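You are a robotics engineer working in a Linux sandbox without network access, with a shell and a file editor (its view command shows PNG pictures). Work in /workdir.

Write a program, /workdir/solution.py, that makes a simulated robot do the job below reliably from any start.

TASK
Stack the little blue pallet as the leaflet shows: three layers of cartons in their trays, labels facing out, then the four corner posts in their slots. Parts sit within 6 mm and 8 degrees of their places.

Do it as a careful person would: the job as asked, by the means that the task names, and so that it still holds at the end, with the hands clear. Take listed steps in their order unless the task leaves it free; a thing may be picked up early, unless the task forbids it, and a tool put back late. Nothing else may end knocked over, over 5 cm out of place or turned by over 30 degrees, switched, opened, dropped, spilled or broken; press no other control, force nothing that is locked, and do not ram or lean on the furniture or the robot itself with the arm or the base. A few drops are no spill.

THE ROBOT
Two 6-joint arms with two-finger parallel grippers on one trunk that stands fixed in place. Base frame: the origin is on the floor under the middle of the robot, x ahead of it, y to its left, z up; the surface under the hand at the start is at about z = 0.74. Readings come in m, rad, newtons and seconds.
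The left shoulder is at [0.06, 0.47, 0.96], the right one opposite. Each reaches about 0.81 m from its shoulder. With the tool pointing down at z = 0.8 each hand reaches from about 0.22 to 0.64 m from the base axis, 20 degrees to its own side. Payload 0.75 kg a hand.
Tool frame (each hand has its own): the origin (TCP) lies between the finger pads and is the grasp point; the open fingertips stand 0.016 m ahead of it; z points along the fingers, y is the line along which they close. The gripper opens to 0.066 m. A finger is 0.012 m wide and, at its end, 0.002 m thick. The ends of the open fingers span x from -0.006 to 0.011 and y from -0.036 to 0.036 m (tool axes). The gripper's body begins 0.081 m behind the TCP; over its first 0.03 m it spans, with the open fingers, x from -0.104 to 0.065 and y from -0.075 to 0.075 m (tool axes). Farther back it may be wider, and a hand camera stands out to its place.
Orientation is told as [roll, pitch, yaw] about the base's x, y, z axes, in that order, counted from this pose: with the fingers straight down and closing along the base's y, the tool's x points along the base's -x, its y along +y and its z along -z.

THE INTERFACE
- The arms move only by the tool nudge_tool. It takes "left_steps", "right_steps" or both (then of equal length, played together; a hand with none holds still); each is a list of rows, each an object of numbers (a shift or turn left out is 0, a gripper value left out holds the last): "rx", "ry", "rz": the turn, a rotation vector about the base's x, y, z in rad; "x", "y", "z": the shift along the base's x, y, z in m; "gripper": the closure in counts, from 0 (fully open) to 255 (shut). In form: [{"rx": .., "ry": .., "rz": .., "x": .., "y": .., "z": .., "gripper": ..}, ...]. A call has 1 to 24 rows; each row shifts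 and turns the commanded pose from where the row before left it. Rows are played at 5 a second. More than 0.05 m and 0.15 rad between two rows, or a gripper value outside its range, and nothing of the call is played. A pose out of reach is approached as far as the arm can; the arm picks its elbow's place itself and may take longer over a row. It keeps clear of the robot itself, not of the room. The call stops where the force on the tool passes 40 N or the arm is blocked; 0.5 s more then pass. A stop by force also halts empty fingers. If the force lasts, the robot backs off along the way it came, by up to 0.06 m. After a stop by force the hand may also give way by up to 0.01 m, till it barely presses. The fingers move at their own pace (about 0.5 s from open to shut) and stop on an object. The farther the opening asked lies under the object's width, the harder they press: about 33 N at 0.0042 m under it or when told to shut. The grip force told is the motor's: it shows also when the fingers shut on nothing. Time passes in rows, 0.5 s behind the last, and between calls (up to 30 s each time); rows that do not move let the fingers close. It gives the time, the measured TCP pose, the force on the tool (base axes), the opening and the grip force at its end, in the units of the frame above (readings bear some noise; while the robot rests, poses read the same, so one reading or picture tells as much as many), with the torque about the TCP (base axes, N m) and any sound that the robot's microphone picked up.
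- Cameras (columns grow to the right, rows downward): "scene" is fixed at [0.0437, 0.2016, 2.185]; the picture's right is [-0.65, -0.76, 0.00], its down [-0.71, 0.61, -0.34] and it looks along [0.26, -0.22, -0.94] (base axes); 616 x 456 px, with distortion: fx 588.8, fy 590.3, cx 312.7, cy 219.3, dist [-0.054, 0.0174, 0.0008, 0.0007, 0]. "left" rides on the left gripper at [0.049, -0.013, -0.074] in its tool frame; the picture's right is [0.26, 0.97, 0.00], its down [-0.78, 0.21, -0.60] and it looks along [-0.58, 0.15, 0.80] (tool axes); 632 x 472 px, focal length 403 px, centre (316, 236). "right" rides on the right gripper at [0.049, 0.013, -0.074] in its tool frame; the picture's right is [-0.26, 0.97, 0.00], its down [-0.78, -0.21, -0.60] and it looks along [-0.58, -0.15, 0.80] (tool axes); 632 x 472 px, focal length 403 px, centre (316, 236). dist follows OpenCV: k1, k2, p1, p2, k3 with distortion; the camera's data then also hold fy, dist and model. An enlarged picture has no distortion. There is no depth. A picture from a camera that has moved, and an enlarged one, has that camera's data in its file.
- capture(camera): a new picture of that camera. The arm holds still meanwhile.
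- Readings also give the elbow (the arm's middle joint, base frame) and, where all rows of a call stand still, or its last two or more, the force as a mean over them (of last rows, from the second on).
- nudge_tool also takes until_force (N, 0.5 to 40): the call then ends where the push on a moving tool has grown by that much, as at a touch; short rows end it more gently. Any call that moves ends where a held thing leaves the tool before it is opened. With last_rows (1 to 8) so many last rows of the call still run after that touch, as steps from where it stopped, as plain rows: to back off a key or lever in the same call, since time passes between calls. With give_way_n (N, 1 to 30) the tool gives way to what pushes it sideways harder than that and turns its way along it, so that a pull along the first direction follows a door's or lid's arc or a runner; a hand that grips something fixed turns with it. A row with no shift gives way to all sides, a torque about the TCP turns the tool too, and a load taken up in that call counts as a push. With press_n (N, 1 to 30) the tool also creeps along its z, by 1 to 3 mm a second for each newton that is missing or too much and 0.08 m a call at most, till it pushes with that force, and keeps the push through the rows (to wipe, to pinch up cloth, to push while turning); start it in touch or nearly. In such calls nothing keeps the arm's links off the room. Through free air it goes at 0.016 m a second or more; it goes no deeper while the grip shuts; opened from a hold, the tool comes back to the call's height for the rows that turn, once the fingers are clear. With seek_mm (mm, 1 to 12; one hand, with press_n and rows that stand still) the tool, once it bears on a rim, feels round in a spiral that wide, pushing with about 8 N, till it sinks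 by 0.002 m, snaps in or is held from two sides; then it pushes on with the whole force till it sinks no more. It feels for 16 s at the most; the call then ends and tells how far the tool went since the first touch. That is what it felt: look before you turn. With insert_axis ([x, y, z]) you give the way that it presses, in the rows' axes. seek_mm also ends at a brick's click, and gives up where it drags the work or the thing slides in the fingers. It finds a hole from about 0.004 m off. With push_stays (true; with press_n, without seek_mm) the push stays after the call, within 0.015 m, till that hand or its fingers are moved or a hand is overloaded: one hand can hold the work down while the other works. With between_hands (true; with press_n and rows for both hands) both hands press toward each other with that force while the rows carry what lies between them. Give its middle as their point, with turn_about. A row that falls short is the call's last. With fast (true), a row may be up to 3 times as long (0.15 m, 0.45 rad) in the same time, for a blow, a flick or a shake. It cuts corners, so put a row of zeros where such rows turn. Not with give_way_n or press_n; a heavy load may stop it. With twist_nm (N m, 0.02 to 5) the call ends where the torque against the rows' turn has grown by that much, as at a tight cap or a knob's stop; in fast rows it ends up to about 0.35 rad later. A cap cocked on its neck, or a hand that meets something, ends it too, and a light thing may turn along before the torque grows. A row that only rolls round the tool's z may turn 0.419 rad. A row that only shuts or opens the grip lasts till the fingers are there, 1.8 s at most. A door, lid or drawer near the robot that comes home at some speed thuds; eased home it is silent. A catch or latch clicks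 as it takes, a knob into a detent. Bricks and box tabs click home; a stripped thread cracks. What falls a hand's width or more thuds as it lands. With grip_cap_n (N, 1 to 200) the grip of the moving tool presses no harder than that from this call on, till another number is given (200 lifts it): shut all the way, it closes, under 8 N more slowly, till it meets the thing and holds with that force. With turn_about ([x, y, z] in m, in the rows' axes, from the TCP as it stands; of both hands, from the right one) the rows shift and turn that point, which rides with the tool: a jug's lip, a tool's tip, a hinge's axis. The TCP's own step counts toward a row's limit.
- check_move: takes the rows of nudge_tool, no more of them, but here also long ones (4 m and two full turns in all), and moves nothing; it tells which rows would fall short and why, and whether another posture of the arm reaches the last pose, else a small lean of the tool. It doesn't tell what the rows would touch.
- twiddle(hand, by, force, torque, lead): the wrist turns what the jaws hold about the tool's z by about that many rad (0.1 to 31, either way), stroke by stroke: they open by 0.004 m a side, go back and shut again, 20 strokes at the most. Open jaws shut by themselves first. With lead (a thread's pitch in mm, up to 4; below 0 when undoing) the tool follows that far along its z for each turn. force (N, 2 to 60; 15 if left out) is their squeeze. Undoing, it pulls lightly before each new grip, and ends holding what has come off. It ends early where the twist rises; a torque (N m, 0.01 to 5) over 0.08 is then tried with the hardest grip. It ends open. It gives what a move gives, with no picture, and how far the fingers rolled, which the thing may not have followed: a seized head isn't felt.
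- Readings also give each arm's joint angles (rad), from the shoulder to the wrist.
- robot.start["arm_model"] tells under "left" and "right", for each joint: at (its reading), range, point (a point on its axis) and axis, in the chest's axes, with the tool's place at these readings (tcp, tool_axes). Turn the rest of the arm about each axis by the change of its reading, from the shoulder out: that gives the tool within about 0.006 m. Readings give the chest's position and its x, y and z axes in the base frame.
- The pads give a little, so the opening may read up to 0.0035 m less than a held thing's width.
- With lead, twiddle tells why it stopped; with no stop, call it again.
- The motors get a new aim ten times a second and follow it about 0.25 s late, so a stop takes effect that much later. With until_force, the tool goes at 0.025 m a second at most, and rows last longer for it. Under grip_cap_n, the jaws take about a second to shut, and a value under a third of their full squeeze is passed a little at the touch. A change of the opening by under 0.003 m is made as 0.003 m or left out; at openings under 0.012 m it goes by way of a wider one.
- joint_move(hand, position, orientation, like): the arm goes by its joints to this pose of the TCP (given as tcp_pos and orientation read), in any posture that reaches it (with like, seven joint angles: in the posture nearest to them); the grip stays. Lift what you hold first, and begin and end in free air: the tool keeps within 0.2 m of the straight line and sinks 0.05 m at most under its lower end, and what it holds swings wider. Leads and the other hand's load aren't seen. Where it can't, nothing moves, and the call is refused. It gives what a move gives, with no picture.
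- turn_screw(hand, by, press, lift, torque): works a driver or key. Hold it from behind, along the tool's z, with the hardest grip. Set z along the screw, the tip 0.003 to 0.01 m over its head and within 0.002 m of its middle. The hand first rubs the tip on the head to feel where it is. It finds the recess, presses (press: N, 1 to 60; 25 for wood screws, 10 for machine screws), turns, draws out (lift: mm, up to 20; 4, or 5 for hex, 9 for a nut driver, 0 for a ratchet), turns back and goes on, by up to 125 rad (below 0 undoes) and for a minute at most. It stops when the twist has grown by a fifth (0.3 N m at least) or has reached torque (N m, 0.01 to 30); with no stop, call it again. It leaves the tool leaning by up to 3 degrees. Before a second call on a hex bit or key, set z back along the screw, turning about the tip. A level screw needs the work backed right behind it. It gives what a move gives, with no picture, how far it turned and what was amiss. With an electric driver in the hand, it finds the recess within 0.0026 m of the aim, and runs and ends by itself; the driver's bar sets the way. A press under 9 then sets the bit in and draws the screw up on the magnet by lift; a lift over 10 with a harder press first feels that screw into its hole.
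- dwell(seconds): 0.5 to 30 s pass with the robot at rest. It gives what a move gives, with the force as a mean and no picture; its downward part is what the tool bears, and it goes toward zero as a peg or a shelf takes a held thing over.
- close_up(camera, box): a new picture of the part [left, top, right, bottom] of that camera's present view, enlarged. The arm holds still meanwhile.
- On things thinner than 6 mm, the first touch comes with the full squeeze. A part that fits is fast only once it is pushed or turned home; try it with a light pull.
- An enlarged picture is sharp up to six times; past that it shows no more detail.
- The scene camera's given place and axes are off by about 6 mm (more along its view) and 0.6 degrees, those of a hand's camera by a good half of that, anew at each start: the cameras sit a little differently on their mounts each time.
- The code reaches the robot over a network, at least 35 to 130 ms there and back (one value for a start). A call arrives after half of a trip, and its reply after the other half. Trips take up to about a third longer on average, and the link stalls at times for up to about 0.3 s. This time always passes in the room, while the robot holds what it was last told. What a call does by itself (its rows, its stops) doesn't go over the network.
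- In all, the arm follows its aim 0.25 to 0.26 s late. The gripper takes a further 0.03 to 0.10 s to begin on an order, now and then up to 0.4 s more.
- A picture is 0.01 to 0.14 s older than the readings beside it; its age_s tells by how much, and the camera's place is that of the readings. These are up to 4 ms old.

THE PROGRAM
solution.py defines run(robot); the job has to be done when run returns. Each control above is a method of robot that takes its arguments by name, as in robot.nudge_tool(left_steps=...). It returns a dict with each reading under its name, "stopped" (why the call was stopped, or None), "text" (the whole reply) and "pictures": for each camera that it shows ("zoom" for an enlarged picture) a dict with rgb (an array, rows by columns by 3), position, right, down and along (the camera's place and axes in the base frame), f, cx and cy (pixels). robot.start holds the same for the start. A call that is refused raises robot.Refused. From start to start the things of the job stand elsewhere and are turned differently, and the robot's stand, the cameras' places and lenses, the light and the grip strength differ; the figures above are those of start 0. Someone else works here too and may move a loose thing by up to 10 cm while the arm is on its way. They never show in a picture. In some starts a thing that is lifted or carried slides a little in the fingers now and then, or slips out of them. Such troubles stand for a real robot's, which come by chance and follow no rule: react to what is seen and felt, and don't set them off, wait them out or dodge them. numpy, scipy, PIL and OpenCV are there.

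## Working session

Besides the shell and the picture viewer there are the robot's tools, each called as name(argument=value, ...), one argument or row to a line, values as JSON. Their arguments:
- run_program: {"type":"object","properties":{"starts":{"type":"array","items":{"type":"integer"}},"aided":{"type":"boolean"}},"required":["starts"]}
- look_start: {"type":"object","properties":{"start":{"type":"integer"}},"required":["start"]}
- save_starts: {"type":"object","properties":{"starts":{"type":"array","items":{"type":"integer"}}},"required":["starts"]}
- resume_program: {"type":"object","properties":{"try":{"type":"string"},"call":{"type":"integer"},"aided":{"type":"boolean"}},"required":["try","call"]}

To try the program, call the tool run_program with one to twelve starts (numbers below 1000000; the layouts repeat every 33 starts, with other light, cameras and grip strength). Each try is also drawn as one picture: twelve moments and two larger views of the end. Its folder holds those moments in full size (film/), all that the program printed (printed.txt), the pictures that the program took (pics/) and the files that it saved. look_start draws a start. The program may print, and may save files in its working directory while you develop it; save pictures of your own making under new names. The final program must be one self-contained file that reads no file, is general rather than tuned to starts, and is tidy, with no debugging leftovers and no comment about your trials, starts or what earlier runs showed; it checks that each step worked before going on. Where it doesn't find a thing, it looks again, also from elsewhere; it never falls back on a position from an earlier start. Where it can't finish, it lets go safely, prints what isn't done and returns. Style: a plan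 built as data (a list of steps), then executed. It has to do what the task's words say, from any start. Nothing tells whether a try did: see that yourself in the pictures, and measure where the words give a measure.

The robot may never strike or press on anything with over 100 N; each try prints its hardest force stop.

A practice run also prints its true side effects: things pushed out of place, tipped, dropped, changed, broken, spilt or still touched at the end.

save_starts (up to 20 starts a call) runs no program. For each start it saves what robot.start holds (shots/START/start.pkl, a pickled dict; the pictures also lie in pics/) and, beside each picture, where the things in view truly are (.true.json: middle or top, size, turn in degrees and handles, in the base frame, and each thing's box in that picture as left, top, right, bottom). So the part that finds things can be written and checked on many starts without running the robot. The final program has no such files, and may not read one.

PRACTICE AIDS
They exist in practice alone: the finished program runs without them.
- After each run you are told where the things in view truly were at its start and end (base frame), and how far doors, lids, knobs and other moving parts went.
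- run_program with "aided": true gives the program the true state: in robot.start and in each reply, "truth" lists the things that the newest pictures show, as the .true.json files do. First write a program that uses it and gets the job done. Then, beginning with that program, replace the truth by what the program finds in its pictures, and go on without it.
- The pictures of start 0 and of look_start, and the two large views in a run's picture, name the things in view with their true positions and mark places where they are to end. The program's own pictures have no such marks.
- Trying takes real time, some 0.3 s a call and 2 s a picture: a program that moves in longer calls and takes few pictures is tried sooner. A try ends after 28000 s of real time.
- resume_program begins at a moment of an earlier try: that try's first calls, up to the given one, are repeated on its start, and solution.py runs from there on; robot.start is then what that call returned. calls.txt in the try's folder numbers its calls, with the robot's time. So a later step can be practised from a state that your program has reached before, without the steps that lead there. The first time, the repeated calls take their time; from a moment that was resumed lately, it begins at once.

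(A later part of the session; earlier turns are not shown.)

```bash
cd /workdir && cat src/06_cell.py
```

```text
# ---------------------------------------------------------------- the cell: what is where, and how to get there

ON_TABLE = doubt(2, 0.3, 0.15, 2)
ANYWHERE = doubt(60, 0.3, 0.15, 20)
DISTURBED = doubt(4, 0.3, 0.3, 4)
LABEL_SURE = 1.0


def post_seat(corner, inset, floor):
    return turn(Z, corner * QUARTER) @ shift(inset * MM, inset * MM, floor * MM)


def around(body, radius=0.14):
    return [(middle - radius, middle + radius) for middle in body.centre()[:2]]


class Cell:
    """The arms, the cameras and the parts, with the means to look at them and travel among them."""

    def __init__(self, robot):
        self.robot, self.belief = robot, Belief()
        self.arms = {hand: Arm(self.belief, robot, hand) for hand in HANDS}
        self.scene_picture, self.mat_tint = robot.start["pictures"]["scene"], None
        self.overhead = Node(self.belief, None, camera_pose(self.scene_picture), doubt(7, 14, 0.7, 0.7))
        self.bodies = [Body(self.belief, kind, None, shift(), ANYWHERE)
                       for kind, count in INVENTORY.items() for _ in range(count)]
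        for body in self.bodies:
            body.lost = True
        self.pallet, self.leaflet, self.rack = self.bodies[:3]
        self.bodies += [Body(self.belief, "post", self.rack, post_seat(corner, 41, RACK_FLOOR), doubt(1.2, 0.5, 1, 4))
                        for corner in range(4)]

    def present(self, without=()):
        return [body for body in self.bodies if body not in without and not any(b.lost for b in body.column())]

    def missing(self):
        return [body for body in self.bodies if body.lost]

    def load(self):
        """What is on the pallet, from the top down."""
        load = [body for body in self.present([self.pallet]) if self.pallet in body.column()]
        return sorted(load, key=lambda body: -body.pose()[Z, 3])

    def laden(self):
        return any(body.parent is self.pallet for body in self.bodies)

    def top_layer(self):
        """The uppermost tray and its cartons."""
        trays = [body for body in self.load() if body.kind == "tray"][:1]
        return trays + [body for body in self.load() if body.parent in trays]

    def buried(self, body):
        """Whether a body lies under a tray, where it moves only with the pallet."""
        return body.kind != "post" and body in self.load() and body not in self.top_layer()

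    def lose(self, body):
        body.attach(None, flattened(body.pose()), ANYWHERE)
        body.lost = True

    def scene(self, without=()):
        return [(body.shape, body.pose()) for body in self.present(without)]

    def obstacles(self, without=(), extra=()):
        """What the arms must keep clear of. A stack that is lost from sight still stands somewhere near."""
        ghost = [(TOWER, self.pallet.pose())] * (self.pallet.lost and self.laden())
        return Obstacles(self.scene([*without, *(arm.held for arm in self.arms.values())]) + list(extra) + ghost)

    # Seeing

    def match(self, view, body, guess=None, max_reach=60):
        spread = self.belief.spread(view.camera, body) + np.diag(doubt(0.2, 0.2, 0.15, 0.15) ** 2)
        return view.match(body.shape, body.pose(), spread, self.scene([body]), guess, max_reach)

    def accept(self, view, body, match):
        seen = inverse(view.camera.pose()) @ match.pose
        if match.surprise > 30:
            body.loosen(np.abs(twist_of(inverse(body.pose()) @ match.pose)) * [1, 1, 0.3, 0.3, 0.3, 1])
        temper = inverse(np.eye(6) + match.information @ np.diag(doubt(0.12, 0.15, 0.12, 0.08) ** 2))
        self.belief.update(view.camera, body, seen, temper @ match.information, temper @ match.pull)
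        body.lost, body.misses = False, 0

    def vacancy(self, view, body, pose):
        return view.vacancy(body.shape, pose, self.scene([body]))

    def measure(self, view, body, guess=None, max_reach=60, least_share=0.55, least_length=0.04):
        """Corrects the estimate by one body; False if it is plainly not there, None if that can't be told."""
        match = self.match(view, body, guess, max_reach)
        if match is None or match.surprise > 12 and self.buried(body):
            return None
        if self.vacancy(view, body, match.pose) > 0.15:
            return False
        if match.share > least_share and match.length > least_length and (match.support > 0.2 or body.in_hand()):
            self.accept(view, body, match)
            return True
        return False if match.length > 0.1 and match.share < 0.45 else None

    def guesses(self, view, kind, area, ignored=(), least=0.68):
        """Rough poses of things of a kind on the table that no known body accounts for."""
        scene = self.scene(ignored)
        others, top = Obstacles(scene, table=False), SHAPES[kind].probes[0][2]
        return [guess for guess in view.detect(kind, area, least)
                if others.clearance(carry(guess, grid((0,), (0,), (0.003,)))) > 0.012
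                and view.in_sight(np.vstack([carry(guess @ turn(Z, yaw), top) for yaw in (0, np.pi)]), scene).mean() > 0.3]

    def reconsider(self, view, body, **demands):
        """Tries whether a body has been pushed a little. The estimate changes only if the picture bears it out."""
        covariance = self.belief.covariance.copy()
        for depth, part in enumerate(body.column()):
            if part is body or not self.buried(part):
                part.loosen(DISTURBED * 0.6 ** depth)
        if self.measure(view, body, max_reach=90, **demands):
            return True
        self.belief.covariance = covariance
        return False

    def confirm(self, view, body):
        """Measures a body that matters now, allowing for a poorly known camera or a small push."""
        if self.measure(view, body, max_reach=90):
            return True
        if body.parent is None:
            guesses = self.guesses(view, body.kind, around(body, 0.07), [body], 0.5)
            if guesses and self.measure(view, body, body.nearest_twin(guesses[0])):
                return True
        return self.reconsider(view, body)

    def review(self, view):
        """Measures what shows of the pallet and its load, allowing for a push; returns the parts found."""
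        found = []
        for body in filter(view.frames, [self.pallet, *self.load()]):
            outcome = self.measure(view, body, max_reach=50)
            if outcome is False:
                outcome = self.reconsider(view, body, least_share=0.72, least_length=0.3 if self.buried(body) else 0.1)
            found += [body] * bool(outcome)
        return found

    def study(self, view, done=()):
        """Measures everything else that the picture shows, and reads the labels in it."""
        eye, measured = view.camera.pose()[:3, 3], list(done)
        for body in sorted(self.present(done), key=lambda b: (b is not self.pallet, norm(b.centre() - eye))):
            if view.frames(body) and not body.in_hand():
                outcome = self.measure(view, body, max_reach=16)
                measured += [body] * bool(outcome)
                if outcome is False and body.parent is None:
                    body.misses += body.kind in ("tray", *CARTONS)
                    if body.misses > 1 or self.vacancy(view, body, body.pose()) > 0.25:
                        self.lose(body)
        for body in measured:
            if body.kind in CARTONS:
                body.label += view.label_evidence(body.pose(), self.scene())
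        self.discover(view)

    def discover(self, view):
        """Looks for whatever is lost."""
        for kind in INVENTORY:
            lost = [body for body in self.missing() if body.kind == kind]
            least = 0.5 if kind == "pallet" and self.laden() else 0.68
            for guess in self.guesses(view, kind, MAT, least=least) if lost else []:
                body = min(lost, key=lambda b: apart(b.pose(), guess), default=None)
                if body is not None and self.adopt(view, body, guess):
                    lost.remove(body)

    def adopt(self, view, body, guess):
        """Tries a rough pose for a lost body and keeps it if the edges agree."""
        last, best = body.pose(), None
        quarters = (0, 1) if body is self.pallet and not self.laden() else (0,)
        guesses = [body.nearest_twin(guess) @ turn(Z, k * QUARTER) for k in quarters]
        body.lost = False
        for guess in guesses:
            body.attach(None, guess, ANYWHERE)
            match = self.match(view, body, guess, 90)
            if match and match.support > 0.2 and match.length > 0.04 and match.share > (best.share if best else 0.62):
                best = match
        body.attach(None, last if best is None else flattened(best.pose), ANYWHERE)
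        if best is None:
            body.lost = True
        else:
            self.accept(view, body, best)
            body.label = view.label_evidence(body.pose(), self.scene()) if body.kind in CARTONS else 0.0
        return not body.lost

    def overhead_view(self, area):
        whole = View(self.scene_picture, self.overhead)
        pixels = whole.project(grid(*area, (TABLE, TABLE + 0.1)))[0]
        box = np.r_[np.clip(pixels.min(0), 0, whole.size - 40), np.clip(pixels.max(0), 40, whole.size)]
        view = View(self.robot.close_up(camera="scene", box=box.astype(int).tolist())["pictures"]["zoom"], self.overhead)
        for arm in self.arms.values():
            centres, radii = arm.balls(arm.joints(), arm.opening)
            view.hide_balls(centres, radii + 0.018)
        self.mat_tint = view.mat_tint() if self.mat_tint is None else self.mat_tint
        view.classify(self.mat_tint)
        return view

    def look(self, arm, body=None):
        """Takes a picture with a hand's camera; tells whether a body is where it was thought to be."""
        view = arm.photograph()
        found = body is not None and self.confirm(view, body)
        self.study(view, [body] * found)
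        return found

    # Travelling

    def clearance(self, arm, joints, obstacles):
        return obstacles.clearance(*arm.balls(joints, arm.opening, arm.load()))

    def route(self, arm, goal):
        """The lowest way, straight in the joints but for a rise at either end, that keeps clear of everything."""
        obstacles, start = self.obstacles(), arm.joints()
        wanted = min(0.025, 0.8 * self.clearance(arm, np.array([start, goal]), obstacles).min())
        ends = []
        for end in (start, goal):
            ends.append([(0, end, 1.0)])
            for lift, (k, rise) in itertools.product((0.1, 0.2, 0.35, 0.55), enumerate(RISES)):
                via = np.clip(end + lift * rise, JOINT_LOW, JOINT_HIGH)
                room = self.clearance(arm, np.linspace(end, via, 7), obstacles).min()
                ends[-1] += [(lift + 0.15 * k, via, room - wanted)] * int(room > wanted)
        best = -np.inf, None
        for first, last in sorted(itertools.product(*ends), key=lambda pair: pair[0][0] + pair[1][0])[:120]:
            room = self.clearance(arm, np.linspace(first[1], last[1], 30), obstacles)
            margin = min(room.min() - wanted, room[4:-4].min() - min(0.025, 2 * wanted))
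            best = max(best, (margin, [first[1], last[1], goal]), key=lambda pair: pair[0])
            if margin >= 0:
                break
        if best[0] + wanted < min(0.002, wanted - 0.002):
            raise Setback(f"the {arm.hand} arm finds no clear way")
        return best[1]

    def disengage(self, arm):
        """Edges away from whatever the hand or its load is close to."""
        obstacles = self.obstacles()
        if self.clearance(arm, arm.joints(), obstacles) < 0.007:
            steps = grid((0, -1, 1), (0, -1, 1), (1, 0))
            steps = 0.035 * steps[steps.any(1)] / norm(steps[steps.any(1)], axis=1, keepdims=True)
            lines = shift(*steps.T[..., None] * np.linspace(0.1, 1, 7)) @ arm.pose()
            joints, reached = arm.solve(lines, FULL_STRETCH)
            room = np.minimum(self.clearance(arm, joints, obstacles), 0.012)
            merit = np.where(reached.all(1), room.mean(1) + 2 * room.min(1) + 0.05 * steps[:, Z], -np.inf)
            if reached.all(1).any():
                arm.follow(joints[merit.argmax()], CAREFUL)

    def travel(self, arm, goal, opening=None):
        for other in self.arms.values():
            if other is not arm:
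                self.park(other)
        self.disengage(arm)
        arm.follow(self.route(arm, goal), BRISK, opening)

    def park(self, arm, posture=PARKED):
        if np.abs(arm.joints() - posture).max() > 0.15:
            self.disengage(arm)
            arm.follow(self.route(arm, posture))

    def viewpoint(self, arm, point, distance, sides, subject):
        """Joint angles from which a point shows between the fingers, if possible from one of some directions."""
        sight = np.array([-0.4, -0.11 * HANDS[arm.hand], 0.91])
        tools = np.array([fingers_at((0, 0, 0), *angles) for angles in
                          grid(np.arange(0, 360, 20), (-40, -20, 0, 20, 40), (-25, 0, 25)) * DEG])
        lines = tools[:, :3, :3] @ sight
        tools[:, :3, 3] = point - distance * lines - tools[:, :3, :3] @ arm.mount.local[:3, 3]
        joints, reached = arm.solve(tools)
        astray = np.arccos(np.clip((-lines @ np.transpose([(0, 0, 1)] if sides is None else sides)).max(1), -1, 1))
        cost = astray + 0.2 * np.abs(joints - arm.joints()).max(1) + 0.3 * np.arccos(np.clip(-tools[:, 2, 2], -1, 1))
        obstacles = self.obstacles()
        scene = self.scene([arm.held, *(body for body in self.bodies if subject in body.column())])
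        for k in [k for k in np.argsort(cost) if reached[k]]:
            free = cast(point - distance * lines[k], lines[k][None], scene)[0][0] > distance - 0.045
            if free and self.clearance(arm, joints[k], obstacles) > 0.035:
                return joints[k]
        return None

    def face(self, arm, point, distance, sides=None, subject=None):
        """Brings a hand's camera to look at a point, which may lie within a subject; tells whether there was a way."""
        for stretch in (1, 1.3, 1.7, 2.2):
            joints = self.viewpoint(arm, point, distance * stretch, sides, subject)
            if joints is not None:
                self.travel(arm, joints, None if arm.held else WIDE_OPEN)
                return True
        return False

    def inspect(self, arm, body, distance=0.24, sides=None):
        return self.face(arm, body.centre(), distance, sides, body.column()[-1]) and self.look(arm, body)

    def nearer_arm(self, body):
        return self.arms["left" if body.centre()[Y] > 0 else "right"]

    # Taking stock

    def glance(self):
        self.study(self.overhead_view(((0.22, 1.0), (-0.66, 0.66))))

    def survey_from_above(self):
        for posture in (PARKED, DRAWN_IN):
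            for arm in self.arms.values():
                self.park(arm, posture)
            self.glance()
            for middle in (0, -0.38, 0.38):
                self.study(self.overhead_view(((0.24, 0.84), (middle - 0.3, middle + 0.3))))
            if not self.missing():
                break

    def sweep(self):
        """Looks over the whole mat with the hands' cameras for as long as something is lost."""
        for distance, y, x in grid((0.4, 0.28), (-0.08, -0.3, -0.52, 0.1, 0.3, 0.5), (0.38, 0.62)):
            arm = self.arms["left" if y > 0 else "right"]
            if self.missing() and self.face(arm, np.array([x, y, TABLE]), distance):
                self.look(arm)

    def search(self):
        """Looks for what is lost: near its last place, then from above, then all over."""
        for body in self.missing():
            arm = self.nearer_arm(body)
            if body.lost and self.face(arm, np.r_[body.centre()[:2], TABLE + 0.02], 0.33):
                self.look(arm)
        if self.missing():
            self.survey_from_above()
            self.sweep()
        for body in self.bodies:
            body.searched = body.lost

    def calibrate(self, arm):
        """Learns an arm's errors from several views of the pallet and of the larger things on its side."""
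        marks = [body for body in self.present() if body.kind in ("pallet", "tray", "rack")
                 and (body is self.pallet or self.nearer_arm(body) is arm)]
        marks.sort(key=lambda body: body is self.rack)
        if not any(self.inspect(arm, body, 0.38) for body in marks):
            return False
        for k, body in enumerate(marks + marks[:1]):
            bearing = (2.2 * k + 1.6) * HANDS[arm.hand]
            self.inspect(arm, body, 0.28, [(0.5 * np.cos(bearing), 0.5 * np.sin(bearing), 0.87)])
        return True

    def survey_stack(self, arm):
        """Looks at the stack aslant until the pallet and the top layer have been seen; what never shows is lost."""
        wanted, seen, views = [self.pallet, *self.top_layer()], [], 0
        middle = np.mean([body.centre() for body in wanted], 0) * 0.7 + self.pallet.centre() * 0.3
        toward = SHOULDERS[arm.hand][:3, 3] - middle
        bearing = np.arctan2(toward[Y], toward[X])
        bearing -= wrap(bearing - heading(self.pallet.pose()) - QUARTER / 2, QUARTER)
        for turned, slant in ((0, 0.6), (1, 0.55), (-1, 0.55), (0, 0.2)):
            side = turn(Z, bearing + turned * QUARTER) @ turn(Y, slant)
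            if set(wanted) - set(seen) and self.face(arm, middle, middle[Z] - TABLE + 0.23, [side[:3, Z]], self.pallet):
                view = arm.photograph()
                found = self.review(view)
                self.study(view, found)
                seen, views = seen + found, views + 1
        gone = set(wanted) - {part for body in seen for part in body.column()} if views > 1 else ()
        for body in [body for body in gone if body.parent not in gone]:
            self.lose(body)

    def read_label(self, carton):
        for distance, up in ((0.22, 0.7), (0.3, 0.8), (0.2, 0.55)):
            if abs(carton.label) >= LABEL_SURE or carton.lost:
                break
            across = np.sqrt(1 - up ** 2) * carton.pose()[:3, Y]
            self.inspect(self.nearer_arm(carton), carton, distance, [across + [0, 0, up], -across + [0, 0, up]])
        return abs(carton.label) >= LABEL_SURE
```

```bash
cd /workdir && cat src/07_planner.py
```

```text
# ---------------------------------------------------------------- choosing hand, grasp and place

Grasp = namedtuple("Grasp", "tool square opening cost rough")
Handling = namedtuple("Handling", "grasps width hover")
Move = namedtuple("Move", "cost arm body grasp target")
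Stroke = namedtuple("Stroke", "cost arm body tools opening")
STAND_OFF = shift(z=-0.055)
DRAG_PRESS = 12 * MM


def carton_grasps():
    """Across the width. Rough ones are not square to the faces and only serve to fetch a far carton."""
    grasps = []
    for yaw, along, tilt in grid((0, 180), (0, -8, 8, -16, 16, -25, 25), (0, -12, 12, -24, 24, -36, 36, -50, 50)):
        point, cost = np.array([along, 0, 19 + abs(tilt) / 25]) * MM, abs(along) / 25 + (tilt / 24) ** 2
        square = fingers_at(point, yaw * DEG, tilt * DEG)
        grasps.append(Grasp(square, square, 57 * MM, cost, False))
        if tilt in (0, 24, 36, 50) and abs(along) in (0, 25):
            for twist, skew in grid((0, -14, 14, -26, 26), (0, -12, 12, -22, 22))[1:]:
                tool = fingers_at(point, (yaw + twist) * DEG, tilt * DEG, skew * DEG)
                grasps.append(Grasp(tool, square, WIDE_OPEN, cost + 4 + (twist / 14) ** 2 + (skew / 10) ** 2, True))
    return grasps


def tray_grasps():
    grasps = []
    for side, yaw, along, tilt in grid(range(4), (0, 180), (0, -25, 25, -48, 48), (0, -12, 12, -24, 24, -36, 36, -48, 48)):
        point = np.array([along, 69.25, 5.5 + abs(tilt) / 18]) * MM
        tool = turn(Z, side * QUARTER) @ fingers_at(point, yaw * DEG, tilt * DEG)
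        grasps.append(Grasp(tool, tool, 20 * MM, abs(along) / 30 + (tilt / 24) ** 2, False))
    return grasps


def post_grasps():
    """By the top of either leg. With the rough ones the camera cannot see the foot."""
    grasps, other_leg, other_finger = [], np.eye(4)[[1, 0, 2, 3]], np.diag([1, -1, 1, 1])
    for blind, tilt in grid((0, 1), (-44, -34, -24, -12, 0, 6, 12, 18, 24, 32, 40, 48)):
        backward = max(-tilt, 0)
        point = np.array([-13.5 - 2.5 * blind - backward / 4.5, -1.5, POST_LENGTH - 12 + backward / 15]) * MM
        first = fingers_at(point, 0, tilt * DEG) if blind else fingers_at(point, np.pi, -tilt * DEG)
        for tool in (first, other_leg @ first @ other_finger):
            grasps.append(Grasp(tool, tool, 15 * MM, min(((tilt - 11) / 10) ** 2, 3 + abs(tilt) / 8),
                                bool(blind or not 0 <= tilt <= 24)))
    return grasps


HANDLING = {"tray": Handling(tray_grasps(), 2.5 * MM, 40 * MM), "post": Handling(post_grasps(), 3 * MM, 33 * MM),
            **dict.fromkeys(CARTONS, Handling(carton_grasps(), 44 * MM, 52 * MM))}


def present_grasp(body):
    tool = inverse(body.local)
    return HANDLING[body.kind].grasps[0]._replace(tool=tool, square=tool)


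class Planner:
    """Finds moves: a hand and a grasp that suit both where a part is and where it is to go."""

    def __init__(self, cell):
        self.cell, self.builder = cell, cell.arms["right"]
        self.way = []

    def costs(self, arm, body, pose, grasps, extra=(), slack=0.0):
        """How awkward each grasp is with the body at a pose: infinite if out of reach or obstructed."""
        tools = pose @ np.array([grasp.tool for grasp in grasps])
        lifted = shift(z=HANDLING[body.kind].hover * np.array([[0], [0.3], [1]])) @ tools
        joints, reached = arm.solve(np.concatenate([lifted, [tools @ STAND_OFF]]), REACH + slack)
        costs = np.full(len(grasps), np.inf)
        own, others = Obstacles([(body.shape, pose)]), self.cell.obstacles([body], extra)
        for opening in {grasp.opening for grasp in grasps}:
            chosen = np.nonzero(reached.all(0) & [grasp.opening == opening for grasp in grasps])[0]
            if len(chosen):
                centres, radii = arm.balls(joints[:, chosen], opening)
                bulky = radii + 0.006 * (radii > 0)
                room = others.clearance(centres, bulky, 0.02).min(0)
                fits = (room > 1.5 * MM - slack / 2) & (own.clearance(centres, bulky, 0.005).min(0) > 1 * MM)
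                stretch = np.clip(1 - joints[:, chosen, 2].min(0) / 0.8, 0, 1)
                costs[chosen] = np.where(fits, 2 * np.exp(-np.maximum(room, 0) / 0.004) + 2 * stretch, np.inf)
        return costs

    def allows(self, arm, body, pose, grasp):
        """Whether a grasp that was chosen before is still just about possible."""
        return np.isfinite(self.costs(arm, body, pose, [grasp], slack=0.005)[0])

    def pick_ups(self, arm, body, rough):
        """The grasps by which an arm can take a body where it is, with their costs, best first."""
        grasps = [grasp for grasp in HANDLING[body.kind].grasps if rough or not grasp.rough]
        costs = self.costs(arm, body, body.pose(), grasps) + [grasp.cost for grasp in grasps]
        return [(costs[k], grasps[k]) for k in np.argsort(costs) if np.isfinite(costs[k])]

    def direct(self, body, targets):
        """The building arm's best move straight to one of some equivalent poses, or None."""
        pick_ups, moves = self.pick_ups(self.builder, body, False), []
        for target in targets if pick_ups else []:
            costs = self.costs(self.builder, body, target, [grasp for _, grasp in pick_ups])
            costs += [cost for cost, _ in pick_ups]
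            moves.append(Move(costs.min(), self.builder, body, pick_ups[costs.argmin()][1], target))
        return cheapest(moves)

    def reserved(self):
        """What the pallet will sweep on its way to the working place, and the stack that will stand there."""
        return [(SHAPES["pallet"], pose) for pose in self.way] + [(TOWER, (self.way or [self.cell.pallet.pose()])[-1])]

    def free_spots(self, body, keep_clear):
        """Poses on the table with room round them, those that the building arm reaches well coming first."""
        yaws = np.arange(0, 360, 30) * DEG
        spots = upright(*grid(np.arange(0.305, 0.68, 0.025), np.arange(-0.58, 0.56, 0.025), yaws).T)
        outline = OUTLINES[body.kind]
        points = carry(spots, outline[outline[:, Z] == 0] + [0, 0, 0.01])
        taken = Obstacles(self.cell.scene([body]) + self.reserved() + list(keep_clear), table=False)
        wanted = 0.1 if body.kind == "post" else 0.04
        room = taken.clearance(points, limit=wanted)
        beyond = np.abs(apart(spots, SHOULDERS[self.builder.hand]) - 0.43) - 0.12
        cost = 25 * np.maximum(beyond, 0) + 2 * apart(spots, body.pose()) + 40 * (wanted - room)
        usable = (room > 0.018) & (points[..., X].min(1) > MAT[X][0] + 0.008) & (apart(spots, body.pose()) > 0.02)
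        return spots[usable], cost[usable]

    def stop_over(self, body, targets=(), holder=None, keep_clear=()):
        """The best move to a free spot from which the body can be taken on, or None."""
        spots, costs = self.free_spots(body, keep_clear)
        arms = self.cell.arms.values() if holder is None else [holder]
        plain = [grasp for grasp in HANDLING[body.kind].grasps if grasp.cost < 1.4 and not grasp.rough]
        moves = []
        for arm in arms:
            if holder is None:
                pick_ups = self.pick_ups(arm, body, True)[:6]
            else:
                pick_ups = [(0, present_grasp(body))]
            if not pick_ups:
                continue
            pick_ups = [(cost, grasp._replace(tool=grasp.square), grasp) for cost, grasp in pick_ups]
            tools = spots[:, None] @ np.array([square.tool for _, square, _ in pick_ups])
            reached = arm.solve(shift(z=HANDLING[body.kind].hover) @ tools, REACH - 0.004)[1].any(1)
            found = 0
            for k in [k for k in np.argsort(costs) if reached[k]][:150]:
                there = self.costs(arm, body, spots[k], [square for _, square, _ in pick_ups])
                there += [cost for cost, _, _ in pick_ups]
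                if np.isfinite(there.min()):
                    onward = self.onward_cost(body, spots[k], plain, targets)
                    moves.append(Move(there.min() + costs[k] + onward, arm, body, pick_ups[there.argmin()][2], spots[k]))
                    found += 1 if onward < 10 else 0.15
                if found >= 6:
                    break
        return cheapest(moves)

    def onward_cost(self, body, spot, grasps, targets):
        """How hard it will be to take a body on from a spot, even beside the finished stack."""
        tower = self.reserved()[-1:]
        costs = self.costs(self.builder, body, spot, grasps, tower) + [grasp.cost for grasp in grasps]
        if len(targets) and np.isfinite(costs.min()):
            costs = costs + np.min([self.costs(self.builder, body, target, grasps) for target in targets], 0)
        if np.isfinite(costs.min()):
            return min(costs.min(), 9)
        return 10 + min(self.costs(self.cell.arms["left"], body, spot, grasps, tower).min(), 10)

    def make_room(self, body):
        """The best move that takes a loose neighbour out of the hand's way to a body, or None."""
        toward = (SHOULDERS[self.cell.nearer_arm(body).hand] - body.pose())[:2, 3]
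        lane = [shift(*distance * toward / norm(toward)) @ flattened(body.pose()) for distance in (0.08, 0, 0.16)]
        near = [other for other in self.cell.present([body, *self.cell.load()])
                if other.kind in HANDLING and apart(other.pose(), lane[0]) < 0.17]
        near.sort(key=lambda other: apart(other.pose(), lane[0]) - 0.5 * other.centre()[Z])
        return first(self.stop_over(other, keep_clear=[(TOWER, pose) for pose in lane]) for other in near)

    def footprint_gaps(self, shape, way, bodies):
        """Seen from above, how near a shape comes to each of some bodies on a way."""
        swept = Obstacles([(shape, pose) for pose in way], table=False)
        outlines = (carry(body.pose(), OUTLINES[body.kind]) * [1, 1, 0] + [0, 0, TABLE + 0.01] for body in bodies)
        return np.array([swept.clearance(points, limit=0.1) for points in outlines])

    def blockers(self, way):
        """The loose things that the pallet would come near on a way, or None if a fixture is among them."""
        bodies = [body for body in self.cell.present([self.cell.pallet]) if body.parent is None]
        passing, final = (self.footprint_gaps(SHAPES["pallet"], poses, bodies) for poses in (way, way[-1:]))
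        fixed = np.array([body.kind in ("rack", "leaflet") for body in bodies])
        near = np.where(fixed, (passing < 0.012) | (final < 0.06), (passing < 0.008) | (final < 0.018))
        return None if (near & fixed).any() else list(itertools.compress(bodies, near))

    def choose_way(self):
        """Picks a working place well within the building arm's reach, and the way there."""
        start, shoulder, options = self.cell.pallet.pose(), SHOULDERS[self.builder.hand], []
        x0, y0, yaw = start[X, 3], start[Y, 3], heading(start)
        for x, y in grid(np.arange(0.355, 0.54, 0.015), np.arange(-0.3, 0, 0.015)):
            goal = upright(x, y, yaw)
            radius, front = apart(goal, shoulder), carry(goal, OUTLINES["pallet"])[:, X].min()
            if not 0.43 < radius < 0.54 or front < MAT[X][0] + 0.005:
                continue
            cramped = max(0.0, 0.09 - self.footprint_gaps(SHAPES["pallet"], [goal], [self.cell.rack])[0])
            for via in (goal, upright(x, y0, yaw), upright(x0, y, yaw)):
                way = [*between(start, via, 4), *between(via, goal, 4)]
                near = self.blockers(way)
                if near is not None:
                    cost = len(near) + sum(body.kind == "tray" for body in near) + 0.5 * (via is not goal)
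                    cost += 6 * (apart(start, via) + apart(via, goal)) + 150 * cramped
                    options.append((cost + 30 * max(0, radius - 0.475) + 150 * max(0, radius - 0.5), way))
        if not options:
            raise GiveUp("there is no room for the pallet within reach")
        self.way = min(options, key=lambda option: option[0])[1]

    def stroke(self, body, goal):
        """The best way to draw a body to a goal with the finger pads pressed on its top, or None."""
        start, obstacles = body.pose(), self.cell.obstacles([body])
        travel = (goal - start)[:3, 3]
        ahead = travel / norm(travel)
        if body is self.cell.pallet:
            spots, opening = np.outer((0.03, 0.01, 0.045, 0.06), ahead), 0.05
        else:
            spots, opening = grid((0, -0.015, 0.015, -0.028, 0.028), (0, -0.008, 0.008)) @ start[:3, :2].T, 0.0
        top = start[:3, 3] + [0, 0, body.shape.high[:, Z].max()]
        along = shift(*np.outer(travel + 0.008 * ahead, np.linspace(0, 1, 5)))
        angles = grid(np.arange(0, 36, 5), (0, -10, 10, -20, 20, -30, 30, -45, 45)) * DEG
        costs = (20 * norm(spots - spots[0], axis=1)[:, None] + np.abs(angles).sum(1)).ravel()
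        strokes = []
        for arm in self.cell.arms.values():
            outward = top - SHOULDERS[arm.hand][:3, 3]
            hands = [fingers_at(top + [0, 0, 0.005 * np.sin(tilt)], np.arctan2(outward[Y], outward[X]) + turned, tilt)
                     for tilt, turned in angles]
            tools = along @ (shift(*spots.T)[:, None] @ np.array(hands)).reshape(-1, 1, 4, 4)
            joints, reached = arm.solve(np.concatenate([tools, raised(tools[:, :1], 0.04)], 1))
            usable = reached.all(1) & arm.solve(raised(tools, -DRAG_PRESS))[1].all(1)
            total = costs + 3 * np.clip(1 - joints[..., 2].min(1) / 0.8, 0, 1) + (arm is not self.builder)
            for k in [k for k in np.argsort(total) if usable[k]][:120]:
                if obstacles.clearance(*arm.balls(joints[k], opening)).min() > 0.009:
                    strokes.append(Stroke(total[k], arm, body, tools[k], opening))
                    break
        return cheapest(strokes)

    def draw_in(self, carton):
        """The best stroke that brings a far carton to where it can be taken, or at least nearer, or None."""
        start, others = carton.pose(), [body for body in self.cell.present([carton]) if body.parent is None]
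        room = np.minimum(0.006, 0.8 * self.footprint_gaps(carton.shape, [start], others))
        plain = [grasp for grasp in HANDLING[carton.kind].grasps if not grasp.rough]
        options = []
        for length, bearing in grid((0.04, 0.07, 0.1, 0.14), np.arange(0, 360, 20) * DEG):
            goal = shift(length * np.cos(bearing), length * np.sin(bearing)) @ start
            far, was = (min(apart(pose, shoulder) for shoulder in SHOULDERS.values()) for pose in (goal, start))
            if far < was + 0.01 and (self.footprint_gaps(carton.shape, between(start, goal, 5), others) > room).all():
                taking = min((self.costs(arm, carton, goal, plain, slack=-0.008) + [grasp.cost for grasp in plain]).min()
                             for arm in self.cell.arms.values())
                if np.isfinite(taking) or far < was - 0.02:
                    options.append((min(taking, 15) + 40 * (far - was) + 20 * length, goal))
        return first(self.stroke(carton, goal) for _, goal in sorted(options, key=lambda option: option[0]))


def cheapest(moves):
    return min((move for move in moves if move is not None and np.isfinite(move.cost)),
               key=lambda move: move.cost, default=None)


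def first(options):
    return next((option for option in options if option is not None), None)


def first_move(moves):
    move = first(moves)
    if move is None:
        raise Setback("no hand can take the part")
    return move
```

```bash
cd /workdir && cat src/08_skills.py
```

```text
# ---------------------------------------------------------------- handling the parts

IN_HAND = np.r_[np.array([0.8, 0.5, 0.8]) * MM, np.array([0.8, 1.2, 0.8]) * DEG]
SLIDE = np.r_[np.array([3, 0.5, 3]) * MM, np.array([1, 4, 1]) * DEG]
SET_DOWN = {"post": doubt(1.2, 1.5, 1.2, 2), **dict.fromkeys(("tray", *CARTONS), doubt(1.5, 0.3, 0.25, 1.5))}
POKES = np.array([(0, 0)] * 3 + [radius * np.array([np.cos(2.4 * k), np.sin(2.4 * k)])
                                 for k, radius in enumerate(np.linspace(0.7, 2, 13))]) * MM


def foot(body):
    """The lower corners of a body, in its own frame."""
    corners = body.shape.corners()
    return corners[corners[:, Z] == 0]


def pinch(body):
    """The frame of the fingertips, in that of the body between them."""
    return inverse(body.local) @ shift(*FINGERTIP)


def grips(arm, body):
    return arm.opening > max(HANDLING[body.kind].width - 5 * MM, 0.6 * MM)


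class Handler:
    """Picks parts up and puts them down, looking before and after."""

    def __init__(self, cell, planner):
        self.cell, self.planner = cell, planner

    def pick(self, arm, body, grasp):
        cell, handling, planned = self.cell, HANDLING[body.kind], body.pose()
        ready = arm.reach(planned @ grasp.tool @ STAND_OFF)
        cell.travel(arm, ready, grasp.opening)
        if not cell.look(arm, body):
            self.find(arm, body)
            cell.travel(arm, ready, grasp.opening)
        if apart(body.pose(), planned) > 0.02 or not self.planner.allows(arm, body, body.pose(), grasp):
            raise Setback(f"the {body.kind} has to be taken in another way")
        tool = body.pose() @ grasp.tool
        arm.glide([tool @ shift(z=-0.03), tool])
        if arm.settle(tool, 1.5 * MM, tries=3) > 4 * MM:
            raise Setback(f"the fingers do not get round the {body.kind}")
        arm.grip(0)
        if not grips(arm, body) or arm.opening > handling.width + (18 if grasp.square is not grasp.tool else 2) * MM:
            raise Setback(f"the fingers did not close on the {body.kind}")
        local = inverse(arm.pose()) @ body.pose()
        if arm.opening < handling.width + 1 * MM:
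            local = displace(twist_of(local @ grasp.tool) * [1, 0, 1, 0, 1, 0]) @ inverse(grasp.square)
        if body in cell.load():
            self.jostle()
        body.attach(arm, local, np.zeros(6))
        body.loosen(IN_HAND, pinch(body))
        arm.held = body
        arm.glide(raised(arm.pose(), handling.hover))

    def find(self, arm, body):
        """Looks from farther off for a part that does not show under the hand."""
        base = body.column()[-1]
        before = base.pose()
        if not self.cell.inspect(arm, body):
            if base is body or not base.lost and apart(base.pose(), before) < 0.01:
                self.cell.lose(body)
            raise Setback(f"the {body.kind} is not where it should be")

    def check_load(self, arm):
        """Measures how the load sits in the fingers, and what else shows. Returns the parts found."""
        cell, body, view = self.cell, arm.held, arm.photograph()
        if not grips(arm, body):
            raise Setback(f"the {body.kind} has slipped out of the fingers")
        found = []
        for slide in (0.15, 1, 2.5)[:1 if body.kind == "tray" else 3]:
            if not found:
                body.loosen(SLIDE * slide, pinch(body))
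                found += [body] * bool(cell.measure(view, body, max_reach=130))
        found += cell.review(view)
        cell.study(view, found)
        return found

    def holding(self, arm, target):
        """The tool pose that puts the load at a target."""
        return target @ inverse(arm.held.local)

    def bring(self, arm, target, tolerance, tries=4):
        """Moves the load until its foot is within a tolerance of a pose."""
        arm.settle(self.holding(arm, target), tolerance, carry(arm.held.local, foot(arm.held)), tries)

    def offsets(self, arm, target):
        return carry(arm.held.pose(), foot(arm.held)) - carry(target, foot(arm.held))

    def sink(self, arm, target, press=0.0):
        """Moves the load gently down to a pose, or a little past it; tells how high above the pose it stays."""
        arm.glide(self.holding(arm, raised(target, -press)), GENTLE, free=False)
        return self.offsets(arm, target)[:, Z].mean()

    def lower(self, arm, target, tolerances=()):
        """Brings the load all but to rest, anew for each tolerance that it misses; tells how high it stays."""
        for tolerance in (*tolerances, np.inf):
            for press in (0, 2 * MM, 4 * MM):
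                height = self.sink(arm, target, press)
                if height < 1.5 * MM:
                    break
            if height > 1.5 * MM or norm(self.offsets(arm, target)[:, :2], axis=1).max() < tolerance:
                return height
            arm.glide(raised(arm.pose(), 0.003), GENTLE)

    def release(self, arm, support, target):
        """Opens the fingers, draws back and looks at the part."""
        body, pose = arm.held, arm.held.pose()
        resting = target if body.kind == "post" and support else upright(*pose[:2, 3], heading(pose), target[Z, 3])
        if body.kind == "tray" and support:
            resting = support.nearest_twin(resting)
        arm.grip(HANDLING[body.kind].grasps[0].opening)
        arm.held = None
        body.attach(support, resting if support is None else inverse(support.pose()) @ resting, SET_DOWN[body.kind])
        arm.glide(arm.pose() @ STAND_OFF)
        if not self.cell.look(arm, body):
            self.find(arm, body)

    def set_down(self, arm, spot):
        body = arm.held
        self.cell.travel(arm, arm.reach(self.holding(arm, raised(spot, HANDLING[body.kind].hover))))
        self.check_load(arm)
        self.bring(arm, raised(spot, 0.008), 3 * MM, 2)
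        if self.lower(arm, spot) > 0.009:
            raise Setback(f"something is under the {body.kind}")
        self.release(arm, None, spot)

    def let_go(self, arm):
        """The last resort: lowers the load until it meets something, and opens the fingers."""
        for _ in range(40):
            if self.sink(arm, raised(arm.held.pose(), -0.008)) > 0.005:
                break
        arm.grip(min(arm.opening + 0.014, WIDE_OPEN))
        self.cell.lose(arm.held)
        arm.held = None
        arm.glide(arm.pose() @ STAND_OFF)

    def jostle(self, force=1.0):
        """Allows for the pallet and its top layer having been nudged."""
        self.cell.pallet.loosen(force * doubt(0.3, 0, 0, 0.15))
        for body in self.cell.top_layer():
            body.loosen(force * doubt(0.5, 0.05, 0.05, 0.4))

    def approach(self, arm, target):
        """Carries the load to above the stack, so that the stack shows beside it, and checks both."""
        body, tool = arm.held, self.holding(arm, target)
        side = np.sign(0.01 * HANDS[arm.hand] - body.local[Y, 3])
        across = (self.cell.pallet.pose() - tool @ shift(y=0.03 * side))[:2, 3]
        poses = np.array([shift(*share * across, height) @ tool for share, height in grid((1, 0.7, 0.3, 0), (0.1, 0.07))])
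        joints, reached = arm.solve(poses)
        found = []
        for goal in joints[reached][::3]:
            self.cell.travel(arm, goal)
            found = self.check_load(arm)
            if any(part is not body for part in found):
                break
        else:
            if reached.any():
                raise Setback("the stack does not show where it should be")
        if not self.planner.allows(arm, body, target, present_grasp(body)):
            raise Setback(f"the {body.kind} has slid too far in the fingers")

    def stack_tray(self, arm, support, seat):
        def goal(height):
            return self.cell.pallet.pose() @ raised(seat, height)

        self.approach(arm, goal(0))
        self.cell.travel(arm, arm.reach(self.holding(arm, goal(0.04))))
        arm.glide(self.holding(arm, goal(0.008)))
        self.check_load(arm)
        height = self.lower(arm, goal(0), np.array([0.7, 0.8, 0.9, 1.1, 1.4]) * MM)
        self.jostle()
        if height > 0.007:
            raise Setback("the tray does not go down")
        self.release(arm, support, goal(0))

    def stack_carton(self, arm, tray, seat):
        """Comes down outside the neighbours, moves in to pass the tray's rim, and sets the carton down."""
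        carton, local = arm.held, raised(seat, -tray.seat()[Z, 3])

        def goal(height, outward=0.0):
            return tray.pose() @ shift(*outward * np.sign(seat[:2, 3]), height) @ local

        self.approach(arm, goal(0))
        self.cell.travel(arm, arm.reach(self.holding(arm, goal(0.052, 0.006))))
        arm.glide([self.holding(arm, goal(height, 0.006)) for height in (0.045, 0.021)])
        for inward in (1.2 * MM, 2.8 * MM, 4.5 * MM):
            if carton not in self.check_load(arm):
                raise Setback("the carton does not sit in the fingers as it should")
            self.bring(arm, goal(0.018, -inward), 1.5 * MM, 3)
            if self.sink(arm, goal(0.005, -inward)) < 3.5 * MM and self.lower(arm, goal(0), [2 * MM]) < 4 * MM:
                self.jostle()
                return self.release(arm, tray, goal(0))
            arm.glide(raised(arm.pose(), 0.012))
            self.jostle(4)
        raise Setback("the carton does not go down")

    def insert_post(self, arm, pallet, seat):
        """Lines the foot up with its slot by eye and pokes, in a widening ring, until it goes in."""
        post = arm.held

        def goal(height, aside=(0.0, 0.0)):
            return pallet.pose() @ seat @ shift(*aside, (DECK - SLOT_FLOOR) * MM + height)

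        self.cell.travel(arm, arm.reach(self.holding(arm, goal(0.011, (0.012, 0.012)))))
        found = self.check_load(arm)
        if post not in found or len(found) < 2 or not self.planner.allows(arm, post, goal(-0.022), present_grasp(post)):
            raise Setback("the post cannot be lined up with its slot")
        for aside in POKES:
            for _ in range(3):
                self.bring(arm, goal(0.004, aside), 0.6 * MM, 2)
                self.check_load(arm)
                if norm(self.offsets(arm, goal(0, aside)).mean(0)[:2]) < 0.8 * MM:
                    break
            if self.sink(arm, goal(0, aside), 0.005) < -0.002 and self.sink(arm, goal(0, aside), 0.013) < -0.008:
                break
            arm.glide(raised(arm.pose(), 0.004 - min(self.offsets(arm, goal(0))[:, Z].mean(), 0)), GENTLE)
            self.jostle()
            self.check_load(arm)
        else:
            raise Setback("the post does not find its slot")
        self.sink(arm, pallet.pose() @ seat, 0.002)
        self.jostle()
        self.release(arm, pallet, pallet.pose() @ seat)

    def drag(self, stroke):
        """Presses the fingertips lightly on top of a body and draws it along."""
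        cell, (_, arm, body, tools, opening) = self.cell, stroke
        start = body.pose()
        cell.travel(arm, arm.reach(raised(tools[0], 0.04)), max(opening, 0.04))
        if not cell.look(arm, body):
            self.find(arm, body)
            cell.travel(arm, arm.reach(raised(tools[0], 0.04)), max(opening, 0.04))
        if apart(body.pose(), start) > 0.012:
            raise Setback(f"the {body.kind} is not where it was")
        tools = shift(*(body.pose() - start)[:3, 3]) @ tools
        arm.glide(raised(tools[0], 0.012), opening=opening)
        arm.glide([raised(tools[0], 0.004), raised(tools[0], -DRAG_PRESS)], free=False)
        arm.glide(raised(tools, -DRAG_PRESS), 0.012, free=False)
        body.attach(None, flattened(shift(*(arm.pose() - tools[0])[:3, 3]) @ body.pose()), doubt(10, 0.3, 0.15, 12))
        arm.rise(0.04)
        if not cell.inspect(arm, body, 0.28):
            cell.lose(body)
            raise Setback(f"the {body.kind} did not follow the hand")
```

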